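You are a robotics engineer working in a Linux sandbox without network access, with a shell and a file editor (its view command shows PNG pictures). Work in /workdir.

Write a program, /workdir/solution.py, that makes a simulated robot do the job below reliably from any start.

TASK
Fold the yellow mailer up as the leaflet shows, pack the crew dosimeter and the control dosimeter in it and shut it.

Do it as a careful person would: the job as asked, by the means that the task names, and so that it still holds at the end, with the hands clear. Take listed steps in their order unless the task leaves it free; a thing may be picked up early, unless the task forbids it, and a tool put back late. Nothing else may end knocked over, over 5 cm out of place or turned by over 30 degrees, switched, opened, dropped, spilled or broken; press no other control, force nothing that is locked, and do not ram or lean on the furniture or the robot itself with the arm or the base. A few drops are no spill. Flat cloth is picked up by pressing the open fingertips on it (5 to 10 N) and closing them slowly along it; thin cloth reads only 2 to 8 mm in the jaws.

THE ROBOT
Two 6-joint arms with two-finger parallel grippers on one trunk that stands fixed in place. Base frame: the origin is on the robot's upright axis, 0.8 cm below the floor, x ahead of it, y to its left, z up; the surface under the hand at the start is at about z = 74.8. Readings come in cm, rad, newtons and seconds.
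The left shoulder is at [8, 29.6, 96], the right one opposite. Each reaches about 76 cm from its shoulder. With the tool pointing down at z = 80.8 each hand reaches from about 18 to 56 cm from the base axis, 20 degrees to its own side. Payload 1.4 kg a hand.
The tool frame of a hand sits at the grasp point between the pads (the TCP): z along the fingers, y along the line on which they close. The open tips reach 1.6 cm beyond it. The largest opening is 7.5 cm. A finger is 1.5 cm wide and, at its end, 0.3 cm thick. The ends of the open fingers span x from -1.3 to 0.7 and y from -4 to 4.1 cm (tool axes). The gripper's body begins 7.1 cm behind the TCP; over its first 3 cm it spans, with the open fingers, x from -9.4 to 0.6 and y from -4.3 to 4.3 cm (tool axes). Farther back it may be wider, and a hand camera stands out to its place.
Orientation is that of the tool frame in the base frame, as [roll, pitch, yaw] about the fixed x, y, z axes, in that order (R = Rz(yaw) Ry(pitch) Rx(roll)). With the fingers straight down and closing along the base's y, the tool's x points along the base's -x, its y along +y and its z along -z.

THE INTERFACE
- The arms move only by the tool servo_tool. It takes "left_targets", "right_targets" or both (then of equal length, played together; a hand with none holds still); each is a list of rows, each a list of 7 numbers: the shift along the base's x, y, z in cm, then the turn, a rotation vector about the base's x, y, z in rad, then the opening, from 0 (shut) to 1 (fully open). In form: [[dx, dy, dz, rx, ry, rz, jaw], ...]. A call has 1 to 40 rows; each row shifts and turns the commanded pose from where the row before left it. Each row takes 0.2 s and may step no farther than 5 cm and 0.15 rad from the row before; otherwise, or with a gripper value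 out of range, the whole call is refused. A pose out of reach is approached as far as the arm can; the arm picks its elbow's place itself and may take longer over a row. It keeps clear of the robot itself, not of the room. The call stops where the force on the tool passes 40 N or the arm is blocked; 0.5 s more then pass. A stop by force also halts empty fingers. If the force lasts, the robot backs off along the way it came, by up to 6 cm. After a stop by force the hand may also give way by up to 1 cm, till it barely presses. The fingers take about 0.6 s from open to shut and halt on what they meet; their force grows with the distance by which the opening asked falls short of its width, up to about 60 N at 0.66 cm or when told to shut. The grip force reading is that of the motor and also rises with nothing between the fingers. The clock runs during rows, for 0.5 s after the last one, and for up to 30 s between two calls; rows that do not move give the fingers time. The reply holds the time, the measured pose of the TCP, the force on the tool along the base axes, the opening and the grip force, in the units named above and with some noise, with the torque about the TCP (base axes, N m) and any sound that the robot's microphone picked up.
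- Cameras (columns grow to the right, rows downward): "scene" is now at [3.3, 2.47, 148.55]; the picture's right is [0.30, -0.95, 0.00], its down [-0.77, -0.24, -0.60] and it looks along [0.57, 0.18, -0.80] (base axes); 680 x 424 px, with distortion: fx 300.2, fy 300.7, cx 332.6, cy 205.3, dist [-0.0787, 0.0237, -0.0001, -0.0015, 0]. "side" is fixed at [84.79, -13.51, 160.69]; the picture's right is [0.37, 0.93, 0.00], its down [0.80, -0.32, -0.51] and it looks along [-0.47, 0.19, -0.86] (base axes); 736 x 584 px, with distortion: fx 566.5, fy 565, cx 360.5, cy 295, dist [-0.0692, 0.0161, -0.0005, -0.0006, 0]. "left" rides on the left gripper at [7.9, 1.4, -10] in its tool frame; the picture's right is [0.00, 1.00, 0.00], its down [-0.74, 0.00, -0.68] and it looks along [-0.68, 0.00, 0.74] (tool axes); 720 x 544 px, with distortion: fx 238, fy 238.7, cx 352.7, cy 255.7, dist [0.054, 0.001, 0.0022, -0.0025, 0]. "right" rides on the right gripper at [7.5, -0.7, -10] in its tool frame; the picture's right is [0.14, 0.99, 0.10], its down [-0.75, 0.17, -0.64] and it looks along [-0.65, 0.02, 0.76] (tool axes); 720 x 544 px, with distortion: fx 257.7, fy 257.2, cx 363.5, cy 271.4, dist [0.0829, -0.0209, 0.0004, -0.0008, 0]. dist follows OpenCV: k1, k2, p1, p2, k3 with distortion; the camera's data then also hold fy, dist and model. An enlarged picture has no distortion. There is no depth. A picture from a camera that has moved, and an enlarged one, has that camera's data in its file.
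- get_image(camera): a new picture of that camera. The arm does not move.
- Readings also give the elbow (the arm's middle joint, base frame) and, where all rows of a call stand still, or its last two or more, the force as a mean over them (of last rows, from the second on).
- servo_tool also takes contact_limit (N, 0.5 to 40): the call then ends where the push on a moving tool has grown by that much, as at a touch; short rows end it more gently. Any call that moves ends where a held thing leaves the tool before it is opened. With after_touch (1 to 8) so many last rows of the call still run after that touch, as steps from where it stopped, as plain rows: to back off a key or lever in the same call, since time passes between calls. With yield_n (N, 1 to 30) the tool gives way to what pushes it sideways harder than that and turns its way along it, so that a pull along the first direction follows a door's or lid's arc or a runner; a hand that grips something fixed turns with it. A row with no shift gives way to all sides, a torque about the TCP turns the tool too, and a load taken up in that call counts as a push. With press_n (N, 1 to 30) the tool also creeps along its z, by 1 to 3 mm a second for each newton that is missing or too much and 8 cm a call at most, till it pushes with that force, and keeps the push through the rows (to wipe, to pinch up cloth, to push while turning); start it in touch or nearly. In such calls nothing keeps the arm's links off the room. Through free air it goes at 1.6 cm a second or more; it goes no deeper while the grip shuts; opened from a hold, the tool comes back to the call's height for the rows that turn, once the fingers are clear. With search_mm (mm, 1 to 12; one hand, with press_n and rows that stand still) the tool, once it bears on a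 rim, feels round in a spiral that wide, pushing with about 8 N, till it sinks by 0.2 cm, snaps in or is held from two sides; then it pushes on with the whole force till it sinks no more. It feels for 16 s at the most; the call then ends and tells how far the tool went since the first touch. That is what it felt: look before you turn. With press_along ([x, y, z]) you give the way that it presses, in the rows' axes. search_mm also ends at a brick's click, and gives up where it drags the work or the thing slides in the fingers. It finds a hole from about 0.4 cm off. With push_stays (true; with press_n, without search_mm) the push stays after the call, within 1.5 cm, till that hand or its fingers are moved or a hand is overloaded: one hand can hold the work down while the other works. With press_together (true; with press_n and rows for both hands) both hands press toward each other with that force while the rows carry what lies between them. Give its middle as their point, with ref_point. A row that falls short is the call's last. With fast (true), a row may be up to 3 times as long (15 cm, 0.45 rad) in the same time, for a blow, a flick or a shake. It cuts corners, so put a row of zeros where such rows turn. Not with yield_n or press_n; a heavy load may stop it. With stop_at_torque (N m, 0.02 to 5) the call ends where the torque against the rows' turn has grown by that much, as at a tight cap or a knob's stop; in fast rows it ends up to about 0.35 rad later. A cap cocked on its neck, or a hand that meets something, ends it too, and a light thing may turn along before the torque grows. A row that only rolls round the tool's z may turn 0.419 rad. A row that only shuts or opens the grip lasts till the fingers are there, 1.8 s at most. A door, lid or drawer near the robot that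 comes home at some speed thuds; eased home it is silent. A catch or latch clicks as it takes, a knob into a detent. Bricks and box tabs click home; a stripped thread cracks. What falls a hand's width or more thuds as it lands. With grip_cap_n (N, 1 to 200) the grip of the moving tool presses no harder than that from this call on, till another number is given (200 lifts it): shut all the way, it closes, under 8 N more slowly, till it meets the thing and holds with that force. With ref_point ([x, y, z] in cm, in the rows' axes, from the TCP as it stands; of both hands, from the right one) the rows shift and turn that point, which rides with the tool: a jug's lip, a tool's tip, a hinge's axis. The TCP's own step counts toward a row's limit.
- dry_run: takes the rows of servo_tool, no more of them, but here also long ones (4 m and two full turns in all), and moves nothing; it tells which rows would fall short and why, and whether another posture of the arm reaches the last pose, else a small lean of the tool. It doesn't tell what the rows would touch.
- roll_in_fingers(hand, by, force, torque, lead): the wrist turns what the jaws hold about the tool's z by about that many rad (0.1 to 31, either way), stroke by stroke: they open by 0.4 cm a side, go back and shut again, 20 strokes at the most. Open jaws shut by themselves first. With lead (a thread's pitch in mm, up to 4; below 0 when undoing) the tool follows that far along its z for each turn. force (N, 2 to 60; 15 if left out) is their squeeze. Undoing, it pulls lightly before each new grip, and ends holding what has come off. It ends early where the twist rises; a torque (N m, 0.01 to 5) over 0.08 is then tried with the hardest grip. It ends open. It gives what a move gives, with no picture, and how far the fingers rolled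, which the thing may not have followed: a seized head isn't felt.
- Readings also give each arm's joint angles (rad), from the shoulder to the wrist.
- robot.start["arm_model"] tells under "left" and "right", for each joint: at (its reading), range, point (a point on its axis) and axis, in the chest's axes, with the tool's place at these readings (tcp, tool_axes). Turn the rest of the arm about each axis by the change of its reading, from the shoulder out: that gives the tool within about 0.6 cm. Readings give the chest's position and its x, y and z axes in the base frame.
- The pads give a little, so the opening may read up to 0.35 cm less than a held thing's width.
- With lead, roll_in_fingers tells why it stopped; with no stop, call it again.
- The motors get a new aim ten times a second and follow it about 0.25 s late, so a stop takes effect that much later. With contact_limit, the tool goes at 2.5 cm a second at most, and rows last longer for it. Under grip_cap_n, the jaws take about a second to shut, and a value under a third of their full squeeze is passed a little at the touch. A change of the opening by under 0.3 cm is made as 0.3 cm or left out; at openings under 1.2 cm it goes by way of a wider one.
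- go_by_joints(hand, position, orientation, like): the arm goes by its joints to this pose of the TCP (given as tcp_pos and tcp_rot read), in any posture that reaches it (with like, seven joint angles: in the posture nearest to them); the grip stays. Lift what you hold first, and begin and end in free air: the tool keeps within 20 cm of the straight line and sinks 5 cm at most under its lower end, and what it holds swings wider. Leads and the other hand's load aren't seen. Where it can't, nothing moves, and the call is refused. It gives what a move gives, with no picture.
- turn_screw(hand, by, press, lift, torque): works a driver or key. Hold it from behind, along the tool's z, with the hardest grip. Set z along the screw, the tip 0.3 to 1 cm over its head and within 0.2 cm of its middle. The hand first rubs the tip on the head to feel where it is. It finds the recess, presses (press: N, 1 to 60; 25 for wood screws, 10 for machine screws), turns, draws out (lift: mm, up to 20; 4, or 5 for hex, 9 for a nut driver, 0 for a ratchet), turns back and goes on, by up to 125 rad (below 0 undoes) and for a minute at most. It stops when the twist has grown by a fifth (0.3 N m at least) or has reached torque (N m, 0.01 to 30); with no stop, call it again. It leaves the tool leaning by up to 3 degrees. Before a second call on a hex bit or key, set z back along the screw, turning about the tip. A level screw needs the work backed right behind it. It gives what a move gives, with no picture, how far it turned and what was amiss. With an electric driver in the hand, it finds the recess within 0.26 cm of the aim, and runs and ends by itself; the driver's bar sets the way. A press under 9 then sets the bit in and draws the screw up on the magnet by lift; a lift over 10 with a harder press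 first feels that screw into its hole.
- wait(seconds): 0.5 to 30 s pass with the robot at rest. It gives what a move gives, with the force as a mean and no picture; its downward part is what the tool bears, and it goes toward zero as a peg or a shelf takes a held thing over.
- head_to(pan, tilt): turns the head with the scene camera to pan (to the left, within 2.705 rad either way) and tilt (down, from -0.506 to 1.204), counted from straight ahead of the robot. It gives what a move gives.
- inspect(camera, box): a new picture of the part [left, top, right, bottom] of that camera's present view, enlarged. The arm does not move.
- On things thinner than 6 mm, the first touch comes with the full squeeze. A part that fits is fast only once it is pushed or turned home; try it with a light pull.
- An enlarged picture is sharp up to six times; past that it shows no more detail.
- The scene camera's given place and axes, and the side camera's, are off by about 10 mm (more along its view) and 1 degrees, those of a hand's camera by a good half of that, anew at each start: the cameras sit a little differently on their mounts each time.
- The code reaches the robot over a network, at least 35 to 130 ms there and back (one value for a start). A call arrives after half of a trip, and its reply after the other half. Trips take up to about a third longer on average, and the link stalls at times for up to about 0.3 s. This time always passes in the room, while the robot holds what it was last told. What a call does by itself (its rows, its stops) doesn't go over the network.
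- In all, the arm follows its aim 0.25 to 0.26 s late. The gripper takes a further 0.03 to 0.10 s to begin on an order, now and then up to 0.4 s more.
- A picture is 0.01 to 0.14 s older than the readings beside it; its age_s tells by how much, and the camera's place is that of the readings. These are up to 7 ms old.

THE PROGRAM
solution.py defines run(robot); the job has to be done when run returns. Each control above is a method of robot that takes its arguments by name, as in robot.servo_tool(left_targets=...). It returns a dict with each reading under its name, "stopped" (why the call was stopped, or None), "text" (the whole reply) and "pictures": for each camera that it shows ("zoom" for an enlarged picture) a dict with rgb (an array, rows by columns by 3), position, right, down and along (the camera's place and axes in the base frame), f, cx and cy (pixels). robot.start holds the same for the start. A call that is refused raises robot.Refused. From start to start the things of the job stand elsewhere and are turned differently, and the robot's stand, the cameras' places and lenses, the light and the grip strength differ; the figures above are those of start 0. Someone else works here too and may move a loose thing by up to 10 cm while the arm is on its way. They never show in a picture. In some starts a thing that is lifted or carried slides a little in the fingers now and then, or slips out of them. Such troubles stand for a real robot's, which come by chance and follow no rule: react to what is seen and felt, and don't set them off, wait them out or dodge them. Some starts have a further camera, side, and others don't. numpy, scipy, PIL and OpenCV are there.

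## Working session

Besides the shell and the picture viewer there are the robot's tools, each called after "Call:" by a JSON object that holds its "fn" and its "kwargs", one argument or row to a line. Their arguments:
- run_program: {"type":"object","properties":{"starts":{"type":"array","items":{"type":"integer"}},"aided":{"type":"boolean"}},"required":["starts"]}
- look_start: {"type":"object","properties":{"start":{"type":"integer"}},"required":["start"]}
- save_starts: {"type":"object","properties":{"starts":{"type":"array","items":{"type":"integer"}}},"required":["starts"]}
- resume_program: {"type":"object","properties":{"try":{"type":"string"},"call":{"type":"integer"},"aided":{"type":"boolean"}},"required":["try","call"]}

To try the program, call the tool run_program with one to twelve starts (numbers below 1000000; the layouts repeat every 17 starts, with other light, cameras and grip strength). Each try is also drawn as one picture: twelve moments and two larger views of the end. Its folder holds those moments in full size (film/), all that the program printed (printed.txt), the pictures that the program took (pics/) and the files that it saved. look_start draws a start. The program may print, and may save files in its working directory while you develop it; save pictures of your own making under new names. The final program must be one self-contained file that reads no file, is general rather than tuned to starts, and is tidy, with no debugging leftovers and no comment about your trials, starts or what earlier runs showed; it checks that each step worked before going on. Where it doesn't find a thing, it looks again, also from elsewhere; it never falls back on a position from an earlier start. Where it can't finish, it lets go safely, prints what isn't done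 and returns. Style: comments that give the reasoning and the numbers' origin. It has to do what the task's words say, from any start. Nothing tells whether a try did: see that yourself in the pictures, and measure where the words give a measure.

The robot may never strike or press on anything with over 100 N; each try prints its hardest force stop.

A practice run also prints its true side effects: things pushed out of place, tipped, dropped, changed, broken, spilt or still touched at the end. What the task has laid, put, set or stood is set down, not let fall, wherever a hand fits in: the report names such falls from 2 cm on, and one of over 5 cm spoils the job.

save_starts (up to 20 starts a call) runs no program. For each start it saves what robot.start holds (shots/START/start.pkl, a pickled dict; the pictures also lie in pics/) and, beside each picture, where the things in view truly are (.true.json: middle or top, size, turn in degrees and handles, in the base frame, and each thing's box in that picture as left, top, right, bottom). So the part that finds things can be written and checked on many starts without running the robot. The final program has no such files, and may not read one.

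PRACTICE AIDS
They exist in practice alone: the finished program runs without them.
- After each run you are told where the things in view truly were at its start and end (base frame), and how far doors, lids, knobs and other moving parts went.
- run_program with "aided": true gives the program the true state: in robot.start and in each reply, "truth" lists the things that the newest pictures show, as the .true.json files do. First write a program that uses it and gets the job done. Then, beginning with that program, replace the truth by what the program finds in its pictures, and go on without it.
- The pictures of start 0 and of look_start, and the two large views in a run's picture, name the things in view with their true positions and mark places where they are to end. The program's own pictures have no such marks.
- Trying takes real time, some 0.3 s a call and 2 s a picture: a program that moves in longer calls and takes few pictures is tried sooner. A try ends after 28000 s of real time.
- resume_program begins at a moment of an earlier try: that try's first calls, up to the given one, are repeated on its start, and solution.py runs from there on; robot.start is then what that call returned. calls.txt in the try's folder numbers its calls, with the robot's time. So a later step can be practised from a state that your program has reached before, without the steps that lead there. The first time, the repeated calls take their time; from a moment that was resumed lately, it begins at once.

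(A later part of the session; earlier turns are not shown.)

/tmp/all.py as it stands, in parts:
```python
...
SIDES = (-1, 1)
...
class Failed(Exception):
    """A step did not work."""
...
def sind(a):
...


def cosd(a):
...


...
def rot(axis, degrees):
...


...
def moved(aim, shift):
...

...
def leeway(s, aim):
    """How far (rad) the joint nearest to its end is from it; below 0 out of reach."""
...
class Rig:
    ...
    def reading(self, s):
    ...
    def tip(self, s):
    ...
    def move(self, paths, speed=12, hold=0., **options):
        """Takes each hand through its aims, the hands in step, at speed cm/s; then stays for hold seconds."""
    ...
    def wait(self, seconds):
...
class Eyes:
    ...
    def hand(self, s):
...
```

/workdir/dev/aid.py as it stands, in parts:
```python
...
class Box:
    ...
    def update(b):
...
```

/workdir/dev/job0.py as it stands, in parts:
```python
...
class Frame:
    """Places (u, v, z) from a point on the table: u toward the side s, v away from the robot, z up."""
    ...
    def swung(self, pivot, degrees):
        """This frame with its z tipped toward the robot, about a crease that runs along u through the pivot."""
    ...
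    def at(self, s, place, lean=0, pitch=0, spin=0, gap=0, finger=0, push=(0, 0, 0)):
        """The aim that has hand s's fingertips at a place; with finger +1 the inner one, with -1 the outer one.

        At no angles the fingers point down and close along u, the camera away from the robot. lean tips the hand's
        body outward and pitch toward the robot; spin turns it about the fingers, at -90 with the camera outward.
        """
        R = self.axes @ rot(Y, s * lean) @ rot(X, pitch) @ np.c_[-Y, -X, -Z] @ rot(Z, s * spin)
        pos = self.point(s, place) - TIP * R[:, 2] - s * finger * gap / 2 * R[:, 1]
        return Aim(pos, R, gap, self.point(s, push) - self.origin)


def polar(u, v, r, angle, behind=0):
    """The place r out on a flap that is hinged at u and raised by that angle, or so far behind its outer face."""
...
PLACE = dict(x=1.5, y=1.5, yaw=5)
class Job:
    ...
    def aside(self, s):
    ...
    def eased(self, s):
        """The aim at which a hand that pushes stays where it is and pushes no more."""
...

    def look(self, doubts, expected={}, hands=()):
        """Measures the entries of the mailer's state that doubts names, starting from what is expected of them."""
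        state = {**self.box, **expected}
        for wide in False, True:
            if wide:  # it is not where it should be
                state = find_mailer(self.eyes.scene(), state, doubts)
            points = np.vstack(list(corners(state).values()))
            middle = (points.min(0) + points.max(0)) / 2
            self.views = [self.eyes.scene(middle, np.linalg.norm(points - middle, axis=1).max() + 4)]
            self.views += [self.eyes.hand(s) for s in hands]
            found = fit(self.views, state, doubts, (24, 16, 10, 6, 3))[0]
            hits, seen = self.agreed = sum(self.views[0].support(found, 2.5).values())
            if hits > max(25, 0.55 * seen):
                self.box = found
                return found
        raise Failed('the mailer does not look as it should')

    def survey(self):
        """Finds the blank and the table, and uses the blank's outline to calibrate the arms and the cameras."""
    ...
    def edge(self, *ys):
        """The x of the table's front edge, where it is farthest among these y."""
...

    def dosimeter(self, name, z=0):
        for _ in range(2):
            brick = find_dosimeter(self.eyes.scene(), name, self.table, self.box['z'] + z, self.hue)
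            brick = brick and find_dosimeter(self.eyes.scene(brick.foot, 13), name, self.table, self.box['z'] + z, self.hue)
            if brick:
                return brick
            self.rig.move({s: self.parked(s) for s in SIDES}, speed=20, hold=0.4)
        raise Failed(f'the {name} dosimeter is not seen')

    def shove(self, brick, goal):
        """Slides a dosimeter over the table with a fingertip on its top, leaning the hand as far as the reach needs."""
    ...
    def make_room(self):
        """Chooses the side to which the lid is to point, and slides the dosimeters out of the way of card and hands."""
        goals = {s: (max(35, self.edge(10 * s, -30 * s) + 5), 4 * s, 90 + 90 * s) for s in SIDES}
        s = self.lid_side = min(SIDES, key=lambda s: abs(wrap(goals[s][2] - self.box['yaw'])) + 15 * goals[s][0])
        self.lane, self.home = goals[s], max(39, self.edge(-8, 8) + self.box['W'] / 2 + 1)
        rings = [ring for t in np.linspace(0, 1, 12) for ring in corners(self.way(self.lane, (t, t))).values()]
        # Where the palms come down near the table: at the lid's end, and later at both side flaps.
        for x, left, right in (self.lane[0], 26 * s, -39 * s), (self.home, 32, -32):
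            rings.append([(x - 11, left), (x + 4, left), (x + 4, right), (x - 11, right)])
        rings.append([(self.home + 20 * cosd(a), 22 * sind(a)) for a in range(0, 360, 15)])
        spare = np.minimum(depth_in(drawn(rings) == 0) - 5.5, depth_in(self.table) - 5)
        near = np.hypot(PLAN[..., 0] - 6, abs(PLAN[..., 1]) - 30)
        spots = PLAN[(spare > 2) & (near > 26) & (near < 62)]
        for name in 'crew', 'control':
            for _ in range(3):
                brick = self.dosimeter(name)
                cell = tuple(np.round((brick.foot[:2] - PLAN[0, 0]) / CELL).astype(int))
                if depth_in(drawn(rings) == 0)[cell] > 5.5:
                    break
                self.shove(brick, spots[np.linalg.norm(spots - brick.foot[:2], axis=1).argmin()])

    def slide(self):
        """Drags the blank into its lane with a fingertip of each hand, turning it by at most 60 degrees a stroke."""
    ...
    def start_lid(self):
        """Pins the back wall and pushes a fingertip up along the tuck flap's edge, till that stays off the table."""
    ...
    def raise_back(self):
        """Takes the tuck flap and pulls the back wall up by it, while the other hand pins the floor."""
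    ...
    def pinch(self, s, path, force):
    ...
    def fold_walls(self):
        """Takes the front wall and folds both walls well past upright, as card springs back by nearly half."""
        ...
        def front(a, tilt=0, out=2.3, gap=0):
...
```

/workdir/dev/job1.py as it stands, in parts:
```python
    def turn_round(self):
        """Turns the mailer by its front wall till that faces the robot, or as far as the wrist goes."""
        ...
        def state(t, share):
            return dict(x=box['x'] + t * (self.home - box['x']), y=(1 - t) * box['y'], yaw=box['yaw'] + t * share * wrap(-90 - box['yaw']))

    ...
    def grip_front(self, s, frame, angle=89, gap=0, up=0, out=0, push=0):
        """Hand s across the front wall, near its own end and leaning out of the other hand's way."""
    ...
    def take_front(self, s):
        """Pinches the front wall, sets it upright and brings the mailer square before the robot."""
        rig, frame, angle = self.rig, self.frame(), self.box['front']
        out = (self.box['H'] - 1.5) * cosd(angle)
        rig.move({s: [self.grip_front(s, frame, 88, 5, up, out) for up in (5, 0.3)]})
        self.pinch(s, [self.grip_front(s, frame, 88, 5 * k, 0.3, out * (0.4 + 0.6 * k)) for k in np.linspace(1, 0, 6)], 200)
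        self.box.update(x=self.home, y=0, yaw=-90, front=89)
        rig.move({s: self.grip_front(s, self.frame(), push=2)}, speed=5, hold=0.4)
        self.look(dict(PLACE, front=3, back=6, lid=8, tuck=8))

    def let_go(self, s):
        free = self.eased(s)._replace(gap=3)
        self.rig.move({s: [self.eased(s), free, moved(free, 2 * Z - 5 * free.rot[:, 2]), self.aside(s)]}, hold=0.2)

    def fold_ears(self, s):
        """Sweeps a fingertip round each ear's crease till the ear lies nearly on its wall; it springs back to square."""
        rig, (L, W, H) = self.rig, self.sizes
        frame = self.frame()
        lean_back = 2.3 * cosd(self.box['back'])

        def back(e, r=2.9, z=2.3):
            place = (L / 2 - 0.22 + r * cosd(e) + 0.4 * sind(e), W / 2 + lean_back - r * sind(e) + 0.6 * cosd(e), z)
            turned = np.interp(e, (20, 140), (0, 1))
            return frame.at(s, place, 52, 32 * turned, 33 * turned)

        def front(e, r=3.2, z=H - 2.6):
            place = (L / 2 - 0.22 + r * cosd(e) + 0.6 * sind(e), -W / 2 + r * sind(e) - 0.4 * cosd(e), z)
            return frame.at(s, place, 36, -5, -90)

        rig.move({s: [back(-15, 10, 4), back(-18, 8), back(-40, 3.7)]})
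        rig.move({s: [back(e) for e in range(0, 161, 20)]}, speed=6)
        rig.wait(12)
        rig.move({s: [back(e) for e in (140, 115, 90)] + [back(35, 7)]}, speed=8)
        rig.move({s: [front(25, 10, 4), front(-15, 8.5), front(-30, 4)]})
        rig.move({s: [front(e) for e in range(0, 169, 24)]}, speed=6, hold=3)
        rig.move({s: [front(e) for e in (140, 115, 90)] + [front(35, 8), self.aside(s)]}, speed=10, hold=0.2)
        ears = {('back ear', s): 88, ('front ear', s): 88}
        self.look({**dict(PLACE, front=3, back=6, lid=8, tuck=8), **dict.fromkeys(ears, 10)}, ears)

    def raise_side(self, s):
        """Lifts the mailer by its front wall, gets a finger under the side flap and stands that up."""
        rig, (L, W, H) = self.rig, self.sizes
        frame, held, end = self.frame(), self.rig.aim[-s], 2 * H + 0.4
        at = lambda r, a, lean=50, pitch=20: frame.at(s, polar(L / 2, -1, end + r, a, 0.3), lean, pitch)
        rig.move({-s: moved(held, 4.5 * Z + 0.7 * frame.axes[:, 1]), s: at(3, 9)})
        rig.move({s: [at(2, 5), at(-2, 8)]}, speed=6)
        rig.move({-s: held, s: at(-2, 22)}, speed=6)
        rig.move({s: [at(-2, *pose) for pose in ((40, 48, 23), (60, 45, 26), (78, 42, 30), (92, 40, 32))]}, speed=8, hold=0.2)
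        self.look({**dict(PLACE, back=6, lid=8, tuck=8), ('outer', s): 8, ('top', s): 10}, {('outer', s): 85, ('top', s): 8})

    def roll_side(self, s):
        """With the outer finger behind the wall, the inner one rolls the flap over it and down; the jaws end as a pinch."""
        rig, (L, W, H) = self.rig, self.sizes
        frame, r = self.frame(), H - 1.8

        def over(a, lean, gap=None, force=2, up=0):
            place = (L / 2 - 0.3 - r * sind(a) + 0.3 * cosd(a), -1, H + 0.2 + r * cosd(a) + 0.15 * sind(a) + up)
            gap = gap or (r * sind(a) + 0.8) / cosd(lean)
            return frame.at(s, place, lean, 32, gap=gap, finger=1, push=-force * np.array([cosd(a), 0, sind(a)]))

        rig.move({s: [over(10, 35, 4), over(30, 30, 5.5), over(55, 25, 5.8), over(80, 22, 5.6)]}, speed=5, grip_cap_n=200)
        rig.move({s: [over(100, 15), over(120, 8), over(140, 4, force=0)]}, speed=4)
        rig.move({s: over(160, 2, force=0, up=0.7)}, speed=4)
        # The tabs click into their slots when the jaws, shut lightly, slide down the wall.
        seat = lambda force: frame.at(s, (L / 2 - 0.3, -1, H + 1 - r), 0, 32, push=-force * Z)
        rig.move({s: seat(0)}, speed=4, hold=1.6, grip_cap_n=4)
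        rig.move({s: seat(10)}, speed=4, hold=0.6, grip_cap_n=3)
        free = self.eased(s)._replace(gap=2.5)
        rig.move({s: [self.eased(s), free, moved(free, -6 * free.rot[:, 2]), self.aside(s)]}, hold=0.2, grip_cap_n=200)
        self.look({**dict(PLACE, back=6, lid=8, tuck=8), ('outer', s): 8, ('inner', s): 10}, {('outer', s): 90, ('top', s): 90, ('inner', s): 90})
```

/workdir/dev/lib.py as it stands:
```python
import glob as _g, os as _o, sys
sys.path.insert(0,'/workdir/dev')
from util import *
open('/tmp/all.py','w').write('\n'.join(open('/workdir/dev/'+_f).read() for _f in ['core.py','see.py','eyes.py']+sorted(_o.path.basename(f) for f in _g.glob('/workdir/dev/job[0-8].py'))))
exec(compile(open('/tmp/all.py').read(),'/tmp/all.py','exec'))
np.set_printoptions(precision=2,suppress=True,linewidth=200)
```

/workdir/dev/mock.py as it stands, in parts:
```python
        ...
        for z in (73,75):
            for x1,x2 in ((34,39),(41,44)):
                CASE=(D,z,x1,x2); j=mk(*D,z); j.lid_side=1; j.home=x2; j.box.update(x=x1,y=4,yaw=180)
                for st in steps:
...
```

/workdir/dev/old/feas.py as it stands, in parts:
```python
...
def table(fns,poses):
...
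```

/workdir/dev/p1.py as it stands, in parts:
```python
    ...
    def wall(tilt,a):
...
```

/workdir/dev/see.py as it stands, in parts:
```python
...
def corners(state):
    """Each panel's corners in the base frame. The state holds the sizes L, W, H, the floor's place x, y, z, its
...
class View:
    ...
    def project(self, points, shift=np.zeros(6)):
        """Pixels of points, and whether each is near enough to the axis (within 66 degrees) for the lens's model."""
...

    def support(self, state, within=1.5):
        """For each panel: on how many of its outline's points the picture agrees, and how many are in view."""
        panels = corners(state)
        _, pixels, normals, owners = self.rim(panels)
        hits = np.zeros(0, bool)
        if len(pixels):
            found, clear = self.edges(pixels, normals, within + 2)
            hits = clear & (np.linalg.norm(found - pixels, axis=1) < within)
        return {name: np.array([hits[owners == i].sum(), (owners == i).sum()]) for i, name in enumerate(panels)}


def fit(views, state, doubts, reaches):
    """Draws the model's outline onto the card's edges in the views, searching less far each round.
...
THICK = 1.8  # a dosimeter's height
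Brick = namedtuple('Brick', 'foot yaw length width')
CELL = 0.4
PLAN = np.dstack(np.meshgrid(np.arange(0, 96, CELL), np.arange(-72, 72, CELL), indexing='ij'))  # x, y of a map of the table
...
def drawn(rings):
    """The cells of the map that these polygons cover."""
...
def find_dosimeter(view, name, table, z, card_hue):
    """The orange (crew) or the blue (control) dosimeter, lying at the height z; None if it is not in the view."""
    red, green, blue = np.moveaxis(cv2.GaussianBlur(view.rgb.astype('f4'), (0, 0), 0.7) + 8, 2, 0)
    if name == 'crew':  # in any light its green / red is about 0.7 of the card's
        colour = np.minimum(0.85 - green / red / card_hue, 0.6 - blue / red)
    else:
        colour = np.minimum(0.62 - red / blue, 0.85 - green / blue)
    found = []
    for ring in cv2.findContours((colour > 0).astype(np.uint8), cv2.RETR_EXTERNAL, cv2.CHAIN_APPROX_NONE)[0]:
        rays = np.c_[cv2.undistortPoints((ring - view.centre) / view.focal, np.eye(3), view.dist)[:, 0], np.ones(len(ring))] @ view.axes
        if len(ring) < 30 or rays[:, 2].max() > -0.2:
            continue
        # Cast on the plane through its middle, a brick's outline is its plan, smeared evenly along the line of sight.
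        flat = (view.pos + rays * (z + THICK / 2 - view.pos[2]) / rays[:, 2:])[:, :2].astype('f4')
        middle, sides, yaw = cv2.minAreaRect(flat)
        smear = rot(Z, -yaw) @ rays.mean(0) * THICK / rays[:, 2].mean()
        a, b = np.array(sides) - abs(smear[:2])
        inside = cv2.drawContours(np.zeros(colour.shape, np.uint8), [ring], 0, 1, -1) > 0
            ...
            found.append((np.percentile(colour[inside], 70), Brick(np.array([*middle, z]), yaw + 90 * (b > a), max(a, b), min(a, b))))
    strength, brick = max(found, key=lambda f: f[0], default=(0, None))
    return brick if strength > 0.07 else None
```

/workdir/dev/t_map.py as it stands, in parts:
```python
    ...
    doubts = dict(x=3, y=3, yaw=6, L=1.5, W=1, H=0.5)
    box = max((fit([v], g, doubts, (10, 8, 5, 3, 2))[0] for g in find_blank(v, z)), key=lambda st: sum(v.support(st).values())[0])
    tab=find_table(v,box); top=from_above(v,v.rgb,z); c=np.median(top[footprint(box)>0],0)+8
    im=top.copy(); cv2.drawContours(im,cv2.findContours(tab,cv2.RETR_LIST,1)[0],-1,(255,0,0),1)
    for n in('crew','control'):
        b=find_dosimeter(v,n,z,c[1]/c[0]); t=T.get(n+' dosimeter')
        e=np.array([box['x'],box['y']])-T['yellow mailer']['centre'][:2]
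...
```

```bash
cd /workdir/dev; python3 - <<'E'
s=open('see.py').read()
a=s.index("        # Cast on the plane through its middle"); b=s.index("    strength, brick = max")
s=s[:a]+'''        # A brick's plan is what its outline has in common when cast on the planes of its foot and of its top.
        area, plan = cv2.intersectConvexConvex(*(cv2.convexHull((view.pos + rays * (h - view.pos[2]) / rays[:, 2:])[:, :2].astype('f4'))
                                                 for h in (z + 0.2, z + THICK - 0.2)))
        if area < 15:
            continue
        middle, (a, b), yaw = cv2.minAreaRect(plan)
        inside = cv2.drawContours(np.zeros(colour.shape, np.uint8), [ring], 0, 1, -1) > 0
        if 6 < max(a, b) < 11 and 2.2 < min(a, b) < 6.6 and area > 0.7 * a * b and (drawn([plan[:, 0]]) & table).any():
            found.append((np.percentile(colour[inside], 70), Brick(np.array([*middle, z]), yaw + 90 * (b > a), max(a, b), min(a, b))))
'''+s[b:]
open('see.py','w').write(s)
s=open('job0.py').read()
s=s.replace("close along u, the camera away from the robot.","close along u, the camera on the robot's side.")
s=s.replace("[(x - 11, left), (x + 4, left), (x + 4, right), (x - 11, right)]","[(x - 5, left), (x + 10, left), (x + 10, right), (x - 5, right)]")
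s=s.replace("""        self.lane, self.home = goals[s], max(39, self.edge(-8, 8) + self.box['W'] / 2 + 1)
""","""        self.lane = goals[s]
        # Later the floor is to lie on the table, with room for the hands between its back corners and the leaflet.
        lacks = lambda x, y: (max(0, self.edge(y - 8, y + 8) + self.box['W'] / 2 + 1 - x)
                              + max(0, x + self.box['W'] / 2 + 11 - self.leaflet(y - 22, y + 22)))
        self.home = min(product(range(37, 47), range(-6, 7)), key=lambda p: lacks(*p) + 0.3 * abs(p[0] - 39) + 0.15 * abs(p[1]))
""")
s=s.replace("(self.home, 32, -32)","(self.home[0], self.home[1] + 32, self.home[1] - 32)").replace("(self.home + 20 * cosd(a), 22 * sind(a))","self.home + 21 * np.array([cosd(a), sind(a)])")
s=s.replace("""    def dosimeter(self""",'''    def leaflet(self, *ys):
        """The x at which the free table ends at the back, where it is nearest among these y."""
        return min(PLAN[-1, 0, 0] - CELL * self.table[::-1, round((y - PLAN[0, 0, 1]) / CELL)].argmax() for y in ys)

    def dosimeter(self''')
s=s.replace("def look(self, doubts, expected={}, hands=()):","def look(self, doubts, expected={}, hands=(), scan={}):")
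s=s.replace("""            found = fit(self.views, state, doubts""","""            for name, angles in scan.items():
                state[name] = max(angles, key=lambda a: self.views[0].overlap({**state, name: a}) - abs(a - state[name]))
            found = fit(self.views, state, doubts""")
s=s.replace("""            points = np.vstack(list(corners(state).values()))
            middle""","""            points = np.vstack([*corners(state).values(), *corners({**state, **dict.fromkeys(scan, 0)}).values()])
            middle""")
open('job0.py','w').write(s)
s=open('see.py').read()
s=s.replace('''    def support(self, state''','''    def overlap(self, state):
        """How many more yellow pixels than others the mailer's silhouette covers."""
        cover = np.zeros_like(self.hidden)
        for ring in corners(state).values():
            cv2.fillPoly(cover, [np.round(self.project(ring)[0]).astype('i4')], 1)
        card = np.percentile(self.yellow, 96)
        return np.sign(self.yellow[cover > self.hidden] - 0.65 * card).sum()

    def support(self, state''')
open('see.py','w').write(s)

s=open('job1.py').read()
s=s.replace("x=box['x'] + t * (self.home - box['x']), y=(1 - t) * box['y'],","x=box['x'] + t * (self.home[0] - box['x']), y=box['y'] + t * (self.home[1] - box['y']),")
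s=s.replace("""        self.box.update(x=self.home, y=0, yaw=-90, front=89)
        rig.move({s: self.grip_front(s, self.frame(), push=2)}, speed=5, hold=0.4)
""","""        up = rig.pose(s).pos[2] - self.grip_front(s, frame).pos[2]
        self.box.update(x=self.home[0], y=self.home[1], yaw=-90, front=89)
        rig.move({s: self.grip_front(s, self.frame(), up=up, push=2)}, speed=5, hold=0.4)
""")
a=s.index("        lean_back = "); b=s.index("        def front(e")
s=s[:a]+'''
        def back(e, r=0.46 * W - 1.6, behind=0):
            # Low on the ear, or the push would fold the back wall instead.
            z, pitch, spin = (np.interp(e, (70, 160), ends) for ends in ((1, 1.5), (25, 36), (15, 30)))
            place = (L / 2 - 0.22 + r * cosd(e) + 0.4 * sind(e), W / 2 + behind - r * sind(e) + 0.6 * cosd(e), z + 0.15 * behind)
            return frame.at(s, place, 46, pitch, spin)

'''+s[b:]
s=s.replace("[back(-15, 10, 4), back(-18, 8), back(-40, 3.7)]","[moved(back(0, 10), 3 * Z), back(0, 8, 2.7), back(0, behind=2.7)]")
s=s.replace("[back(e) for e in range(0, 161, 20)]","[back(e) for e in range(4, 165, 20)]")
s=s.replace("**dict.fromkeys(ears, 10)}, ears)","**dict.fromkeys(ears, 10)}, ears, scan=dict.fromkeys(ears, range(-8, 90, 12)))")
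s=s.replace("""(92, 40, 32))]}, speed=8, hold=0.2)
        self.look({**dict(PLACE, back=6, lid=8, tuck=8), ('outer', s): 8, ('top', s): 10}, {('outer', s): 85, ('top', s): 8})
""","""(92, 40, 32))]}, speed=8, hold=4)
        rig.move({s: [at(-2, 70, 43, 28), at(-2, 40, 48, 23), at(3, 30)]}, speed=8)
        self.nudge(s)
        self.look({**dict(PLACE, back=6, lid=8, tuck=8), ('outer', s): 10, ('top', s): 10}, {('outer', s): 45, ('top', s): 5},
                  scan={('outer', s): range(0, 80, 10)})

    def nudge(self, s):
        \"\"\"Tips the back wall upright from behind a wing: if it leans back, its ear stands higher than the side wall.\"\"\"
        L, W, H = self.sizes
        at = lambda out, behind: self.frame().at(s, (L / 2 + H - 3.2 + out, W / 2 + behind, H + 0.5 * W), 58, 25)
        self.rig.move({s: [at(9, -3), at(4, 0), at(4, 5), at(0, 5)]})
        self.rig.move({s: [at(0, -0.3), at(0, 2.5)]}, speed=4)
        self.rig.move({s: [at(5, 2.5), self.aside(s)]}, hold=0.2)
""")
s=s.replace("""        rig.move({s: [over(10, 35, 4),""","""        at = lambda r, a, lean, pitch: frame.at(s, polar(L / 2, -1, 2 * H + r, a, 0.3), lean, pitch)
        rig.move({s: [at(4, 25, 50, 20), at(-1.6, 25, 50, 20)]})
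        rig.move({s: [at(-1.6, *pose) for pose in ((40, 48, 23), (60, 45, 26), (78, 42, 30), (92, 40, 32))]}, speed=8)
        rig.move({s: [over(10, 35, 4),""")
open('job1.py','w').write(s)
s=open('mock.py').read()
s=s.replace("hands=())","hands=(),scan={})").replace("j.home=x2","j.home=(x2,0)").replace("(34,39),","(35,37),")
open('mock.py','w').write(s)
E
cat > job2.py <<'E'
    # ------------------------------------------------------------ packing

    def grip_brick(self, s, frame, up=0, gap=0, place=(0, 0), lean=0, push=0):
        """The jaws on a dosimeter's long sides, pitched so that in the box they clear both front wall and lid."""
        return frame.at(s, (place[0], place[1] - 1.3, 0.7 + up), lean, 29, gap=gap, push=-push * Z)

    def approach(self, brick):
        """The hand, and the frame along the dosimeter, with most leeway for taking it; and that leeway."""
        ways = [(s, Frame(*brick.foot, brick.yaw + turned)) for s in SIDES for turned in (-90, 90)
                if cosd(brick.yaw + turned + 90) > -0.25]
        return max(((min(leeway(s, self.grip_brick(s, frame, up)) for up in (0, 6)) - (s * brick.foot[1] > 5), s, frame)
                    for s, frame in ways), key=lambda way: way[0])

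    def pack(self, name, half):
        """Lays a dosimeter in that half of the box."""
        rig, (L, W, H) = self.rig, self.sizes
        brick = self.dosimeter(name)
        for _ in range(3):
            room, s, frame = self.approach(brick)
            if room > 0.15 and abs(brick.foot[1] - self.box['y']) > 20 and brick.foot[0] > 35:
                break
            self.shove(brick, (max(41, self.edge(-30, 30) + 7), self.box['y'] + 29 * np.sign(brick.foot[1] - self.box['y'])))
            brick = self.dosimeter(name)
        rig.move({s: self.grip_brick(s, frame, 6, 7.5)}, speed=15, hold=0.4)
        near = find_dosimeter(self.eyes.hand(s), name, self.table, self.box['z'], self.hue)
        if not near:
            raise Failed(f'the {name} dosimeter has been moved')
        brick = near
        room, s, frame = self.approach(brick)
        rig.move({s: [self.grip_brick(s, frame, up, 7.5) for up in (3.5, 0)]}, speed=6)
        self.pinch(s, [self.grip_brick(s, frame)], 20)
        width, up = rig.reading(s).gap, frame.place(s, rig.tip(s))[2] - 0.7

        def carry(path, speed):
            if not 3.5 < rig.reading(s).gap < 6:
                raise Failed(f'the {name} dosimeter is not in the jaws')
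            rig.move({s: path}, speed=speed)

        box, u = self.frame(), s * half * (width / 2 + 0.55)
        inside = lambda z, v=0, **more: self.grip_brick(s, box, up + z, place=(u, v), lean=-7 * s * half, **more)
        beside = lambda z: self.grip_brick(s, box, z, place=(L / 2 + 9, 0))
        carry([self.grip_brick(s, frame, 1.5), beside(1.5)], 10)
        carry([beside(H + 1.2), inside(H + 1.2)], 10)
        carry([inside(0.8), inside(0.45, 0.3)], 5)
        free = self.eased(s)._replace(gap=width + 0.9)
        rig.move({s: free}, hold=0.4)
        rig.move({s: [moved(free, 2.5 * Z), inside(H, -2, gap=2), beside(H + 2), self.aside(s)]}, speed=10, hold=0.2)
        self.look(dict(PLACE, lid=8, tuck=8))

    def pack_both(self):
        half = -int(np.sign(self.dosimeter('crew').foot[1] - self.dosimeter('control').foot[1]))
        self.pack('crew', half)
        self.pack('control', -half)

    # ------------------------------------------------------------ the lid

    def lid_frame(self, closed):
        """The frame that has the lid upright over the back wall, when it is in fact closed by that angle."""
        L, W, H = self.sizes
        frame = self.frame()
        frame.origin += H * cosd(self.box['back']) * frame.axes[:, 1]
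        return frame.swung((0, W / 2, H), closed)

    def grip_lid(self, s, closed, up=0, gap=0):
        """Hand s down over the tuck flap, on the lid's upper edge."""
        L, W, H = self.sizes
        return self.lid_frame(closed).at(s, (L / 2 - 4 + 0.7 * up, W / 2, H + W - 2 + up), 36, 0, -90, gap)

    @property
    def closed(self):
        return self.box['back'] + self.box['lid'] - 90

    def take_lid(self, s):
        self.rig.move({s: [self.grip_lid(s, self.closed, up, 4) for up in (8, 0)]})
        self.pinch(s, [self.grip_lid(s, self.closed)], 200)
        self.rig.move({s: self.grip_lid(s, 5)}, speed=6, hold=0.4)
        self.look(dict(PLACE, lid=5), dict(lid=95 - self.box['back'], tuck=0))

    def fold_wing(self, s):
        """Sweeps a fingertip round the wing's crease, as for the ears, while the other hand holds the lid."""
        rig, (L, W, H) = self.rig, self.sizes
        frame = self.lid_frame(self.closed)

        def at(e, r=H - 2.2):
            place = (L / 2 - 0.82 + r * cosd(e) + 0.6 * sind(e), W / 2 - r * sind(e) + 0.4 * cosd(e), H + 0.58 * W)
            return frame.at(s, place, 58, np.interp(e, (20, 150), (-5, 30)), -90)

        rig.move({s: [at(-10, 11), at(-18, 7), at(-45, H - 1.4)]})
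        rig.move({s: [at(e) for e in range(0, 169, 24)]}, speed=6)
        rig.wait(10)
        rig.move({s: [at(e) for e in (140, 115, 90)] + [at(35, 8), self.aside(s)]}, speed=10, hold=0.2)
        self.look({**PLACE, 'lid': 5, ('wing', s): 10}, {('wing', s): 92}, scan={('wing', s): range(0, 110, 12)})

    def tip_lid(self, s):
        rig = self.rig
        rig.move({s: [self.grip_lid(s, closed) for closed in (20, 35, 50, 60)]}, speed=8, hold=3)
        rig.move({s: [self.grip_lid(s, closed) for closed in (45, 32)]}, speed=8)
        self.let_go(s)
        self.look(dict(PLACE, lid=10, tuck=8), dict(lid=32))

    def on_tuck(self, s, closed, folded, off=0.4, push=0):
        L, W, H = self.sizes
        way = lambda a: np.array([0, -sind(a), cosd(a)])
        total = closed + folded
        place = (0, W / 2, H) + (W - 0.2) * way(closed) + (H - 2.4) * way(total) + off * way(total - 90)
        return self.lid_frame(0).at(s, place, 35, np.interp(total, (40, 165), (-8, 25)), -90, push=-push * way(total - 90))

    def tuck_in(self, s):
        rig, (L, W, H) = self.rig, self.sizes
        stop = lambda out, behind, up: self.lid_frame(0).at(-s, (1.5 + out, W / 2 + 0.7 + behind, H - 2 + up), 42, 0, -90)
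        rig.move({-s: [stop(14, 3, 3), stop(0, 3, 0), stop(0, 1.5, 0)]})
        start = self.on_tuck(s, self.closed, self.box['tuck'], 2.5)
        rig.move({s: [moved(start, -12 * s * Y), start]})
        rig.move({s: [self.on_tuck(s, closed, 4) for closed in np.linspace(self.closed, 86, 6)]}, speed=7)
        rig.move({-s: stop(0, 0, 0)}, speed=4)
        for pose in (86, 30), (84, 55), (80, 70), (72, 85), (62, 100), (58, 114), (66, 112), (72, 108), (78, 102):
            rig.move({s: self.on_tuck(s, *pose, push=1.5)}, speed=4, hold=8 * (pose[1] == 30))
        top = lambda closed, off, push=0: self.lid_frame(0).at(-s, (3, W / 2 - 0.72 * W * sind(closed), H + off + 0.72 * W * cosd(closed)),
                                                               45, 0, -90, push=-push * Z)
        rig.move({-s: [stop(0, 1, 0), stop(2, 1, 6), top(78, 2.5), top(78, 0.6)]}, speed=8)
        away = self.on_tuck(s, 72, 100, 3)
        rig.move({s: [away, self.aside(s)]}, speed=8)
        rig.move({-s: [top(90, 0.6), top(91, 0.5, 6)]}, speed=3)
        rig.wait(15)
        rig.move({-s: [top(90, 0.6), top(90, 5), self.aside(-s)]}, speed=6, hold=0.2)
        self.look(dict(PLACE, lid=10), dict(lid=90, tuck=92))
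E
cat > steps.txt <<'E'
survey() make_room() slide() start_lid() raise_back() fold_walls() turn_round()
take_front(-1) fold_ears(1) let_go(-1) take_front(1) fold_ears(-1) raise_side(-1) roll_side(-1) let_go(1)
take_front(-1+0) raise_side(1) roll_side(1) let_go(-1+0)
pack_both() take_lid(-1) fold_wing(1) let_go(-1-0) take_lid(1) fold_wing(-1) tip_lid(1) tuck_in(1)
E
python3 mock.py; sed -i "s/find_blank(v, z)/[0]/; s/fit(\[v\], g, doubts, (10, 8, 5, 3, 2))\[0\]/find_mailer(v,dict(L=17.2,W=11.9,H=5.2,z=z),doubts)/; s/footprint(box)/drawn(corners(box).values())/; s/find_dosimeter(v,n,z,/find_dosimeter(v,n,tab,z,/" t_map.py; python3 t_map.py | sed 's/array//g; s/np.float64//' | paste - - | cut -c1-170
```

```text
raise_back:12 0.04 (((15.6, 12.7, 5.7), 75, 41, 44), 1, array([0.58, 0.85, 0.68, 1.49, 1.4 , 0.59]))
raise_back:14 0.06 (((15.6, 12.7, 5.7), 75, 41, 44), 1, array([0.57, 0.83, 0.72, 1.48, 1.39, 0.58]))
fold_walls:17 0.1 (((18.4, 11.8, 5.8), 75, 35, 37), -1, array([0.71, 1.17, 0.92, 1.44, 1.99, 0.79]))
roll_side:21 beam -0.2 ((15.6, 12.7, 5.7), 73, 35, 37)
take_lid:1 -0.09 (((15.6, 12.7, 5.7), 75, 41, 44), -1, array([ 0.29,  0.93,  0.38,  1.63,  0.97, -1.22]))
tuck_in:5 0.02 (((15.6, 12.7, 5.7), 75, 41, 44), 1, array([ 0.5 ,  0.95,  0.49,  1.52,  0.97, -1.06]))
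tuck_in:6 0.11 (((15.6, 12.7, 5.7), 75, 41, 44), 1, array([ 0.51,  0.87,  0.66,  1.42,  0.97, -1.05]))
5_start0 crew (([0.2, 0.1]), 0.5, ([-0.6, -0.3]))	5_start0 control (([-0. , -0.2]), -0.3, ([-0.5, -0.6]))
5_start1 crew (([0.7, 0.5]), 0.2, ([-0.4, -0.2]))	5_start1 control (([-0.3, -0.3]), 0.1, ([-0.7, -0.5]))
_start12 crew (([-0.2, -0. ]), 0.3, ([-0.3, -0.4]))	_start12 control (([0.2, 0.3]), -0.2, ([-0.2, -0.5]))
5_start2 crew (([ 0.2, -0.2]), -1.6, ([-0.3, -0.2]))	5_start2 control (([-0.5, -0. ]), -1.7, ([-0.4, -0.4]))
5_start3 crew (([0.2, 0.1]), 0.2, ([-0.5, -0.6]))	5_start3 control (([-0.3,  0. ]), 0.0, ([-0.5, -0.5]))
5_start7 crew (([-0.8, -0.6]), 3.0, ([-0.9, -0.6]))	5_start7 control (([0.7, 0.2]), 0.8, ([-0.7, -0.5]))
_start17 crew (([ 0.1, -0.3]), -0.5, ([-0.5, -0.2]))	_start17 control (([-0.4,  0.4]), -0.9, ([-0.4, -0.4]))
_start25 crew (([-0.1, -0. ]), -2.3, ([-0.7, -0.7]))	_start25 control (([-0.4, -0.1]), -7.4, ([-1. , -1.8]))
_start31 crew (([0.3, 0.1]), 0.7, ([-0.3, -0.2]))	_start31 control (([-0.4,  0.1]), 0.7, ([-0.7, -0.6]))
```

```bash
cd /workdir/dev; python3 - <<'E'
s=open('job2.py').read()
s=s.replace("(L / 2 - 4 + 0.7 * up, W / 2, H + W - 2 + up), 36, 0, -90, gap)","(L / 2 - 4 + 1.1 * up, W / 2, H + W - 2 + up), 48, 0, -90, gap)").replace("for up in (8, 0)]","for up in (6, 0)]")
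s=s.replace("place, 35, np.interp(total","place, 43, np.interp(total")
open('job2.py','w').write(s)
s=open('job1.py').read()
s=s.replace("moved(free, -6 * free.rot[:, 2]), self.aside(s)]","moved(free, 4 * Z - 1.5 * X), self.aside(s)]")
s=s.replace("moved(free, 2 * Z - 5 * free.rot[:, 2])","moved(free, Z - 8 * free.rot[:, 2])")
open('job1.py','w').write(s)
E
python3 mock.py; python3 mk.py -x x_touch.py ..
```

```text
raise_back:12 0.04 (((15.6, 12.7, 5.7), 75, 41, 44), 1, array([0.58, 0.85, 0.68, 1.49, 1.4 , 0.59]))
raise_back:14 0.06 (((15.6, 12.7, 5.7), 75, 41, 44), 1, array([0.57, 0.83, 0.72, 1.48, 1.39, 0.58]))
fold_walls:17 0.1 (((18.4, 11.8, 5.8), 75, 35, 37), -1, array([0.71, 1.17, 0.92, 1.44, 1.99, 0.79]))
tip_lid:2 -0.05 (((17.4, 10.6, 4.7), 73, 35, 37), 1, array([ 0.75,  0.64,  2.86, -1.59,  1.42, -1.22]))
tuck_in:5 0.11 (((15.6, 12.7, 5.7), 75, 41, 44), 1, array([ 0.21,  0.66,  1.04,  1.43,  0.81, -1.42]))
tuck_in:14 beam 0.9 ((15.6, 12.7, 5.7), 73, 35, 37)
```

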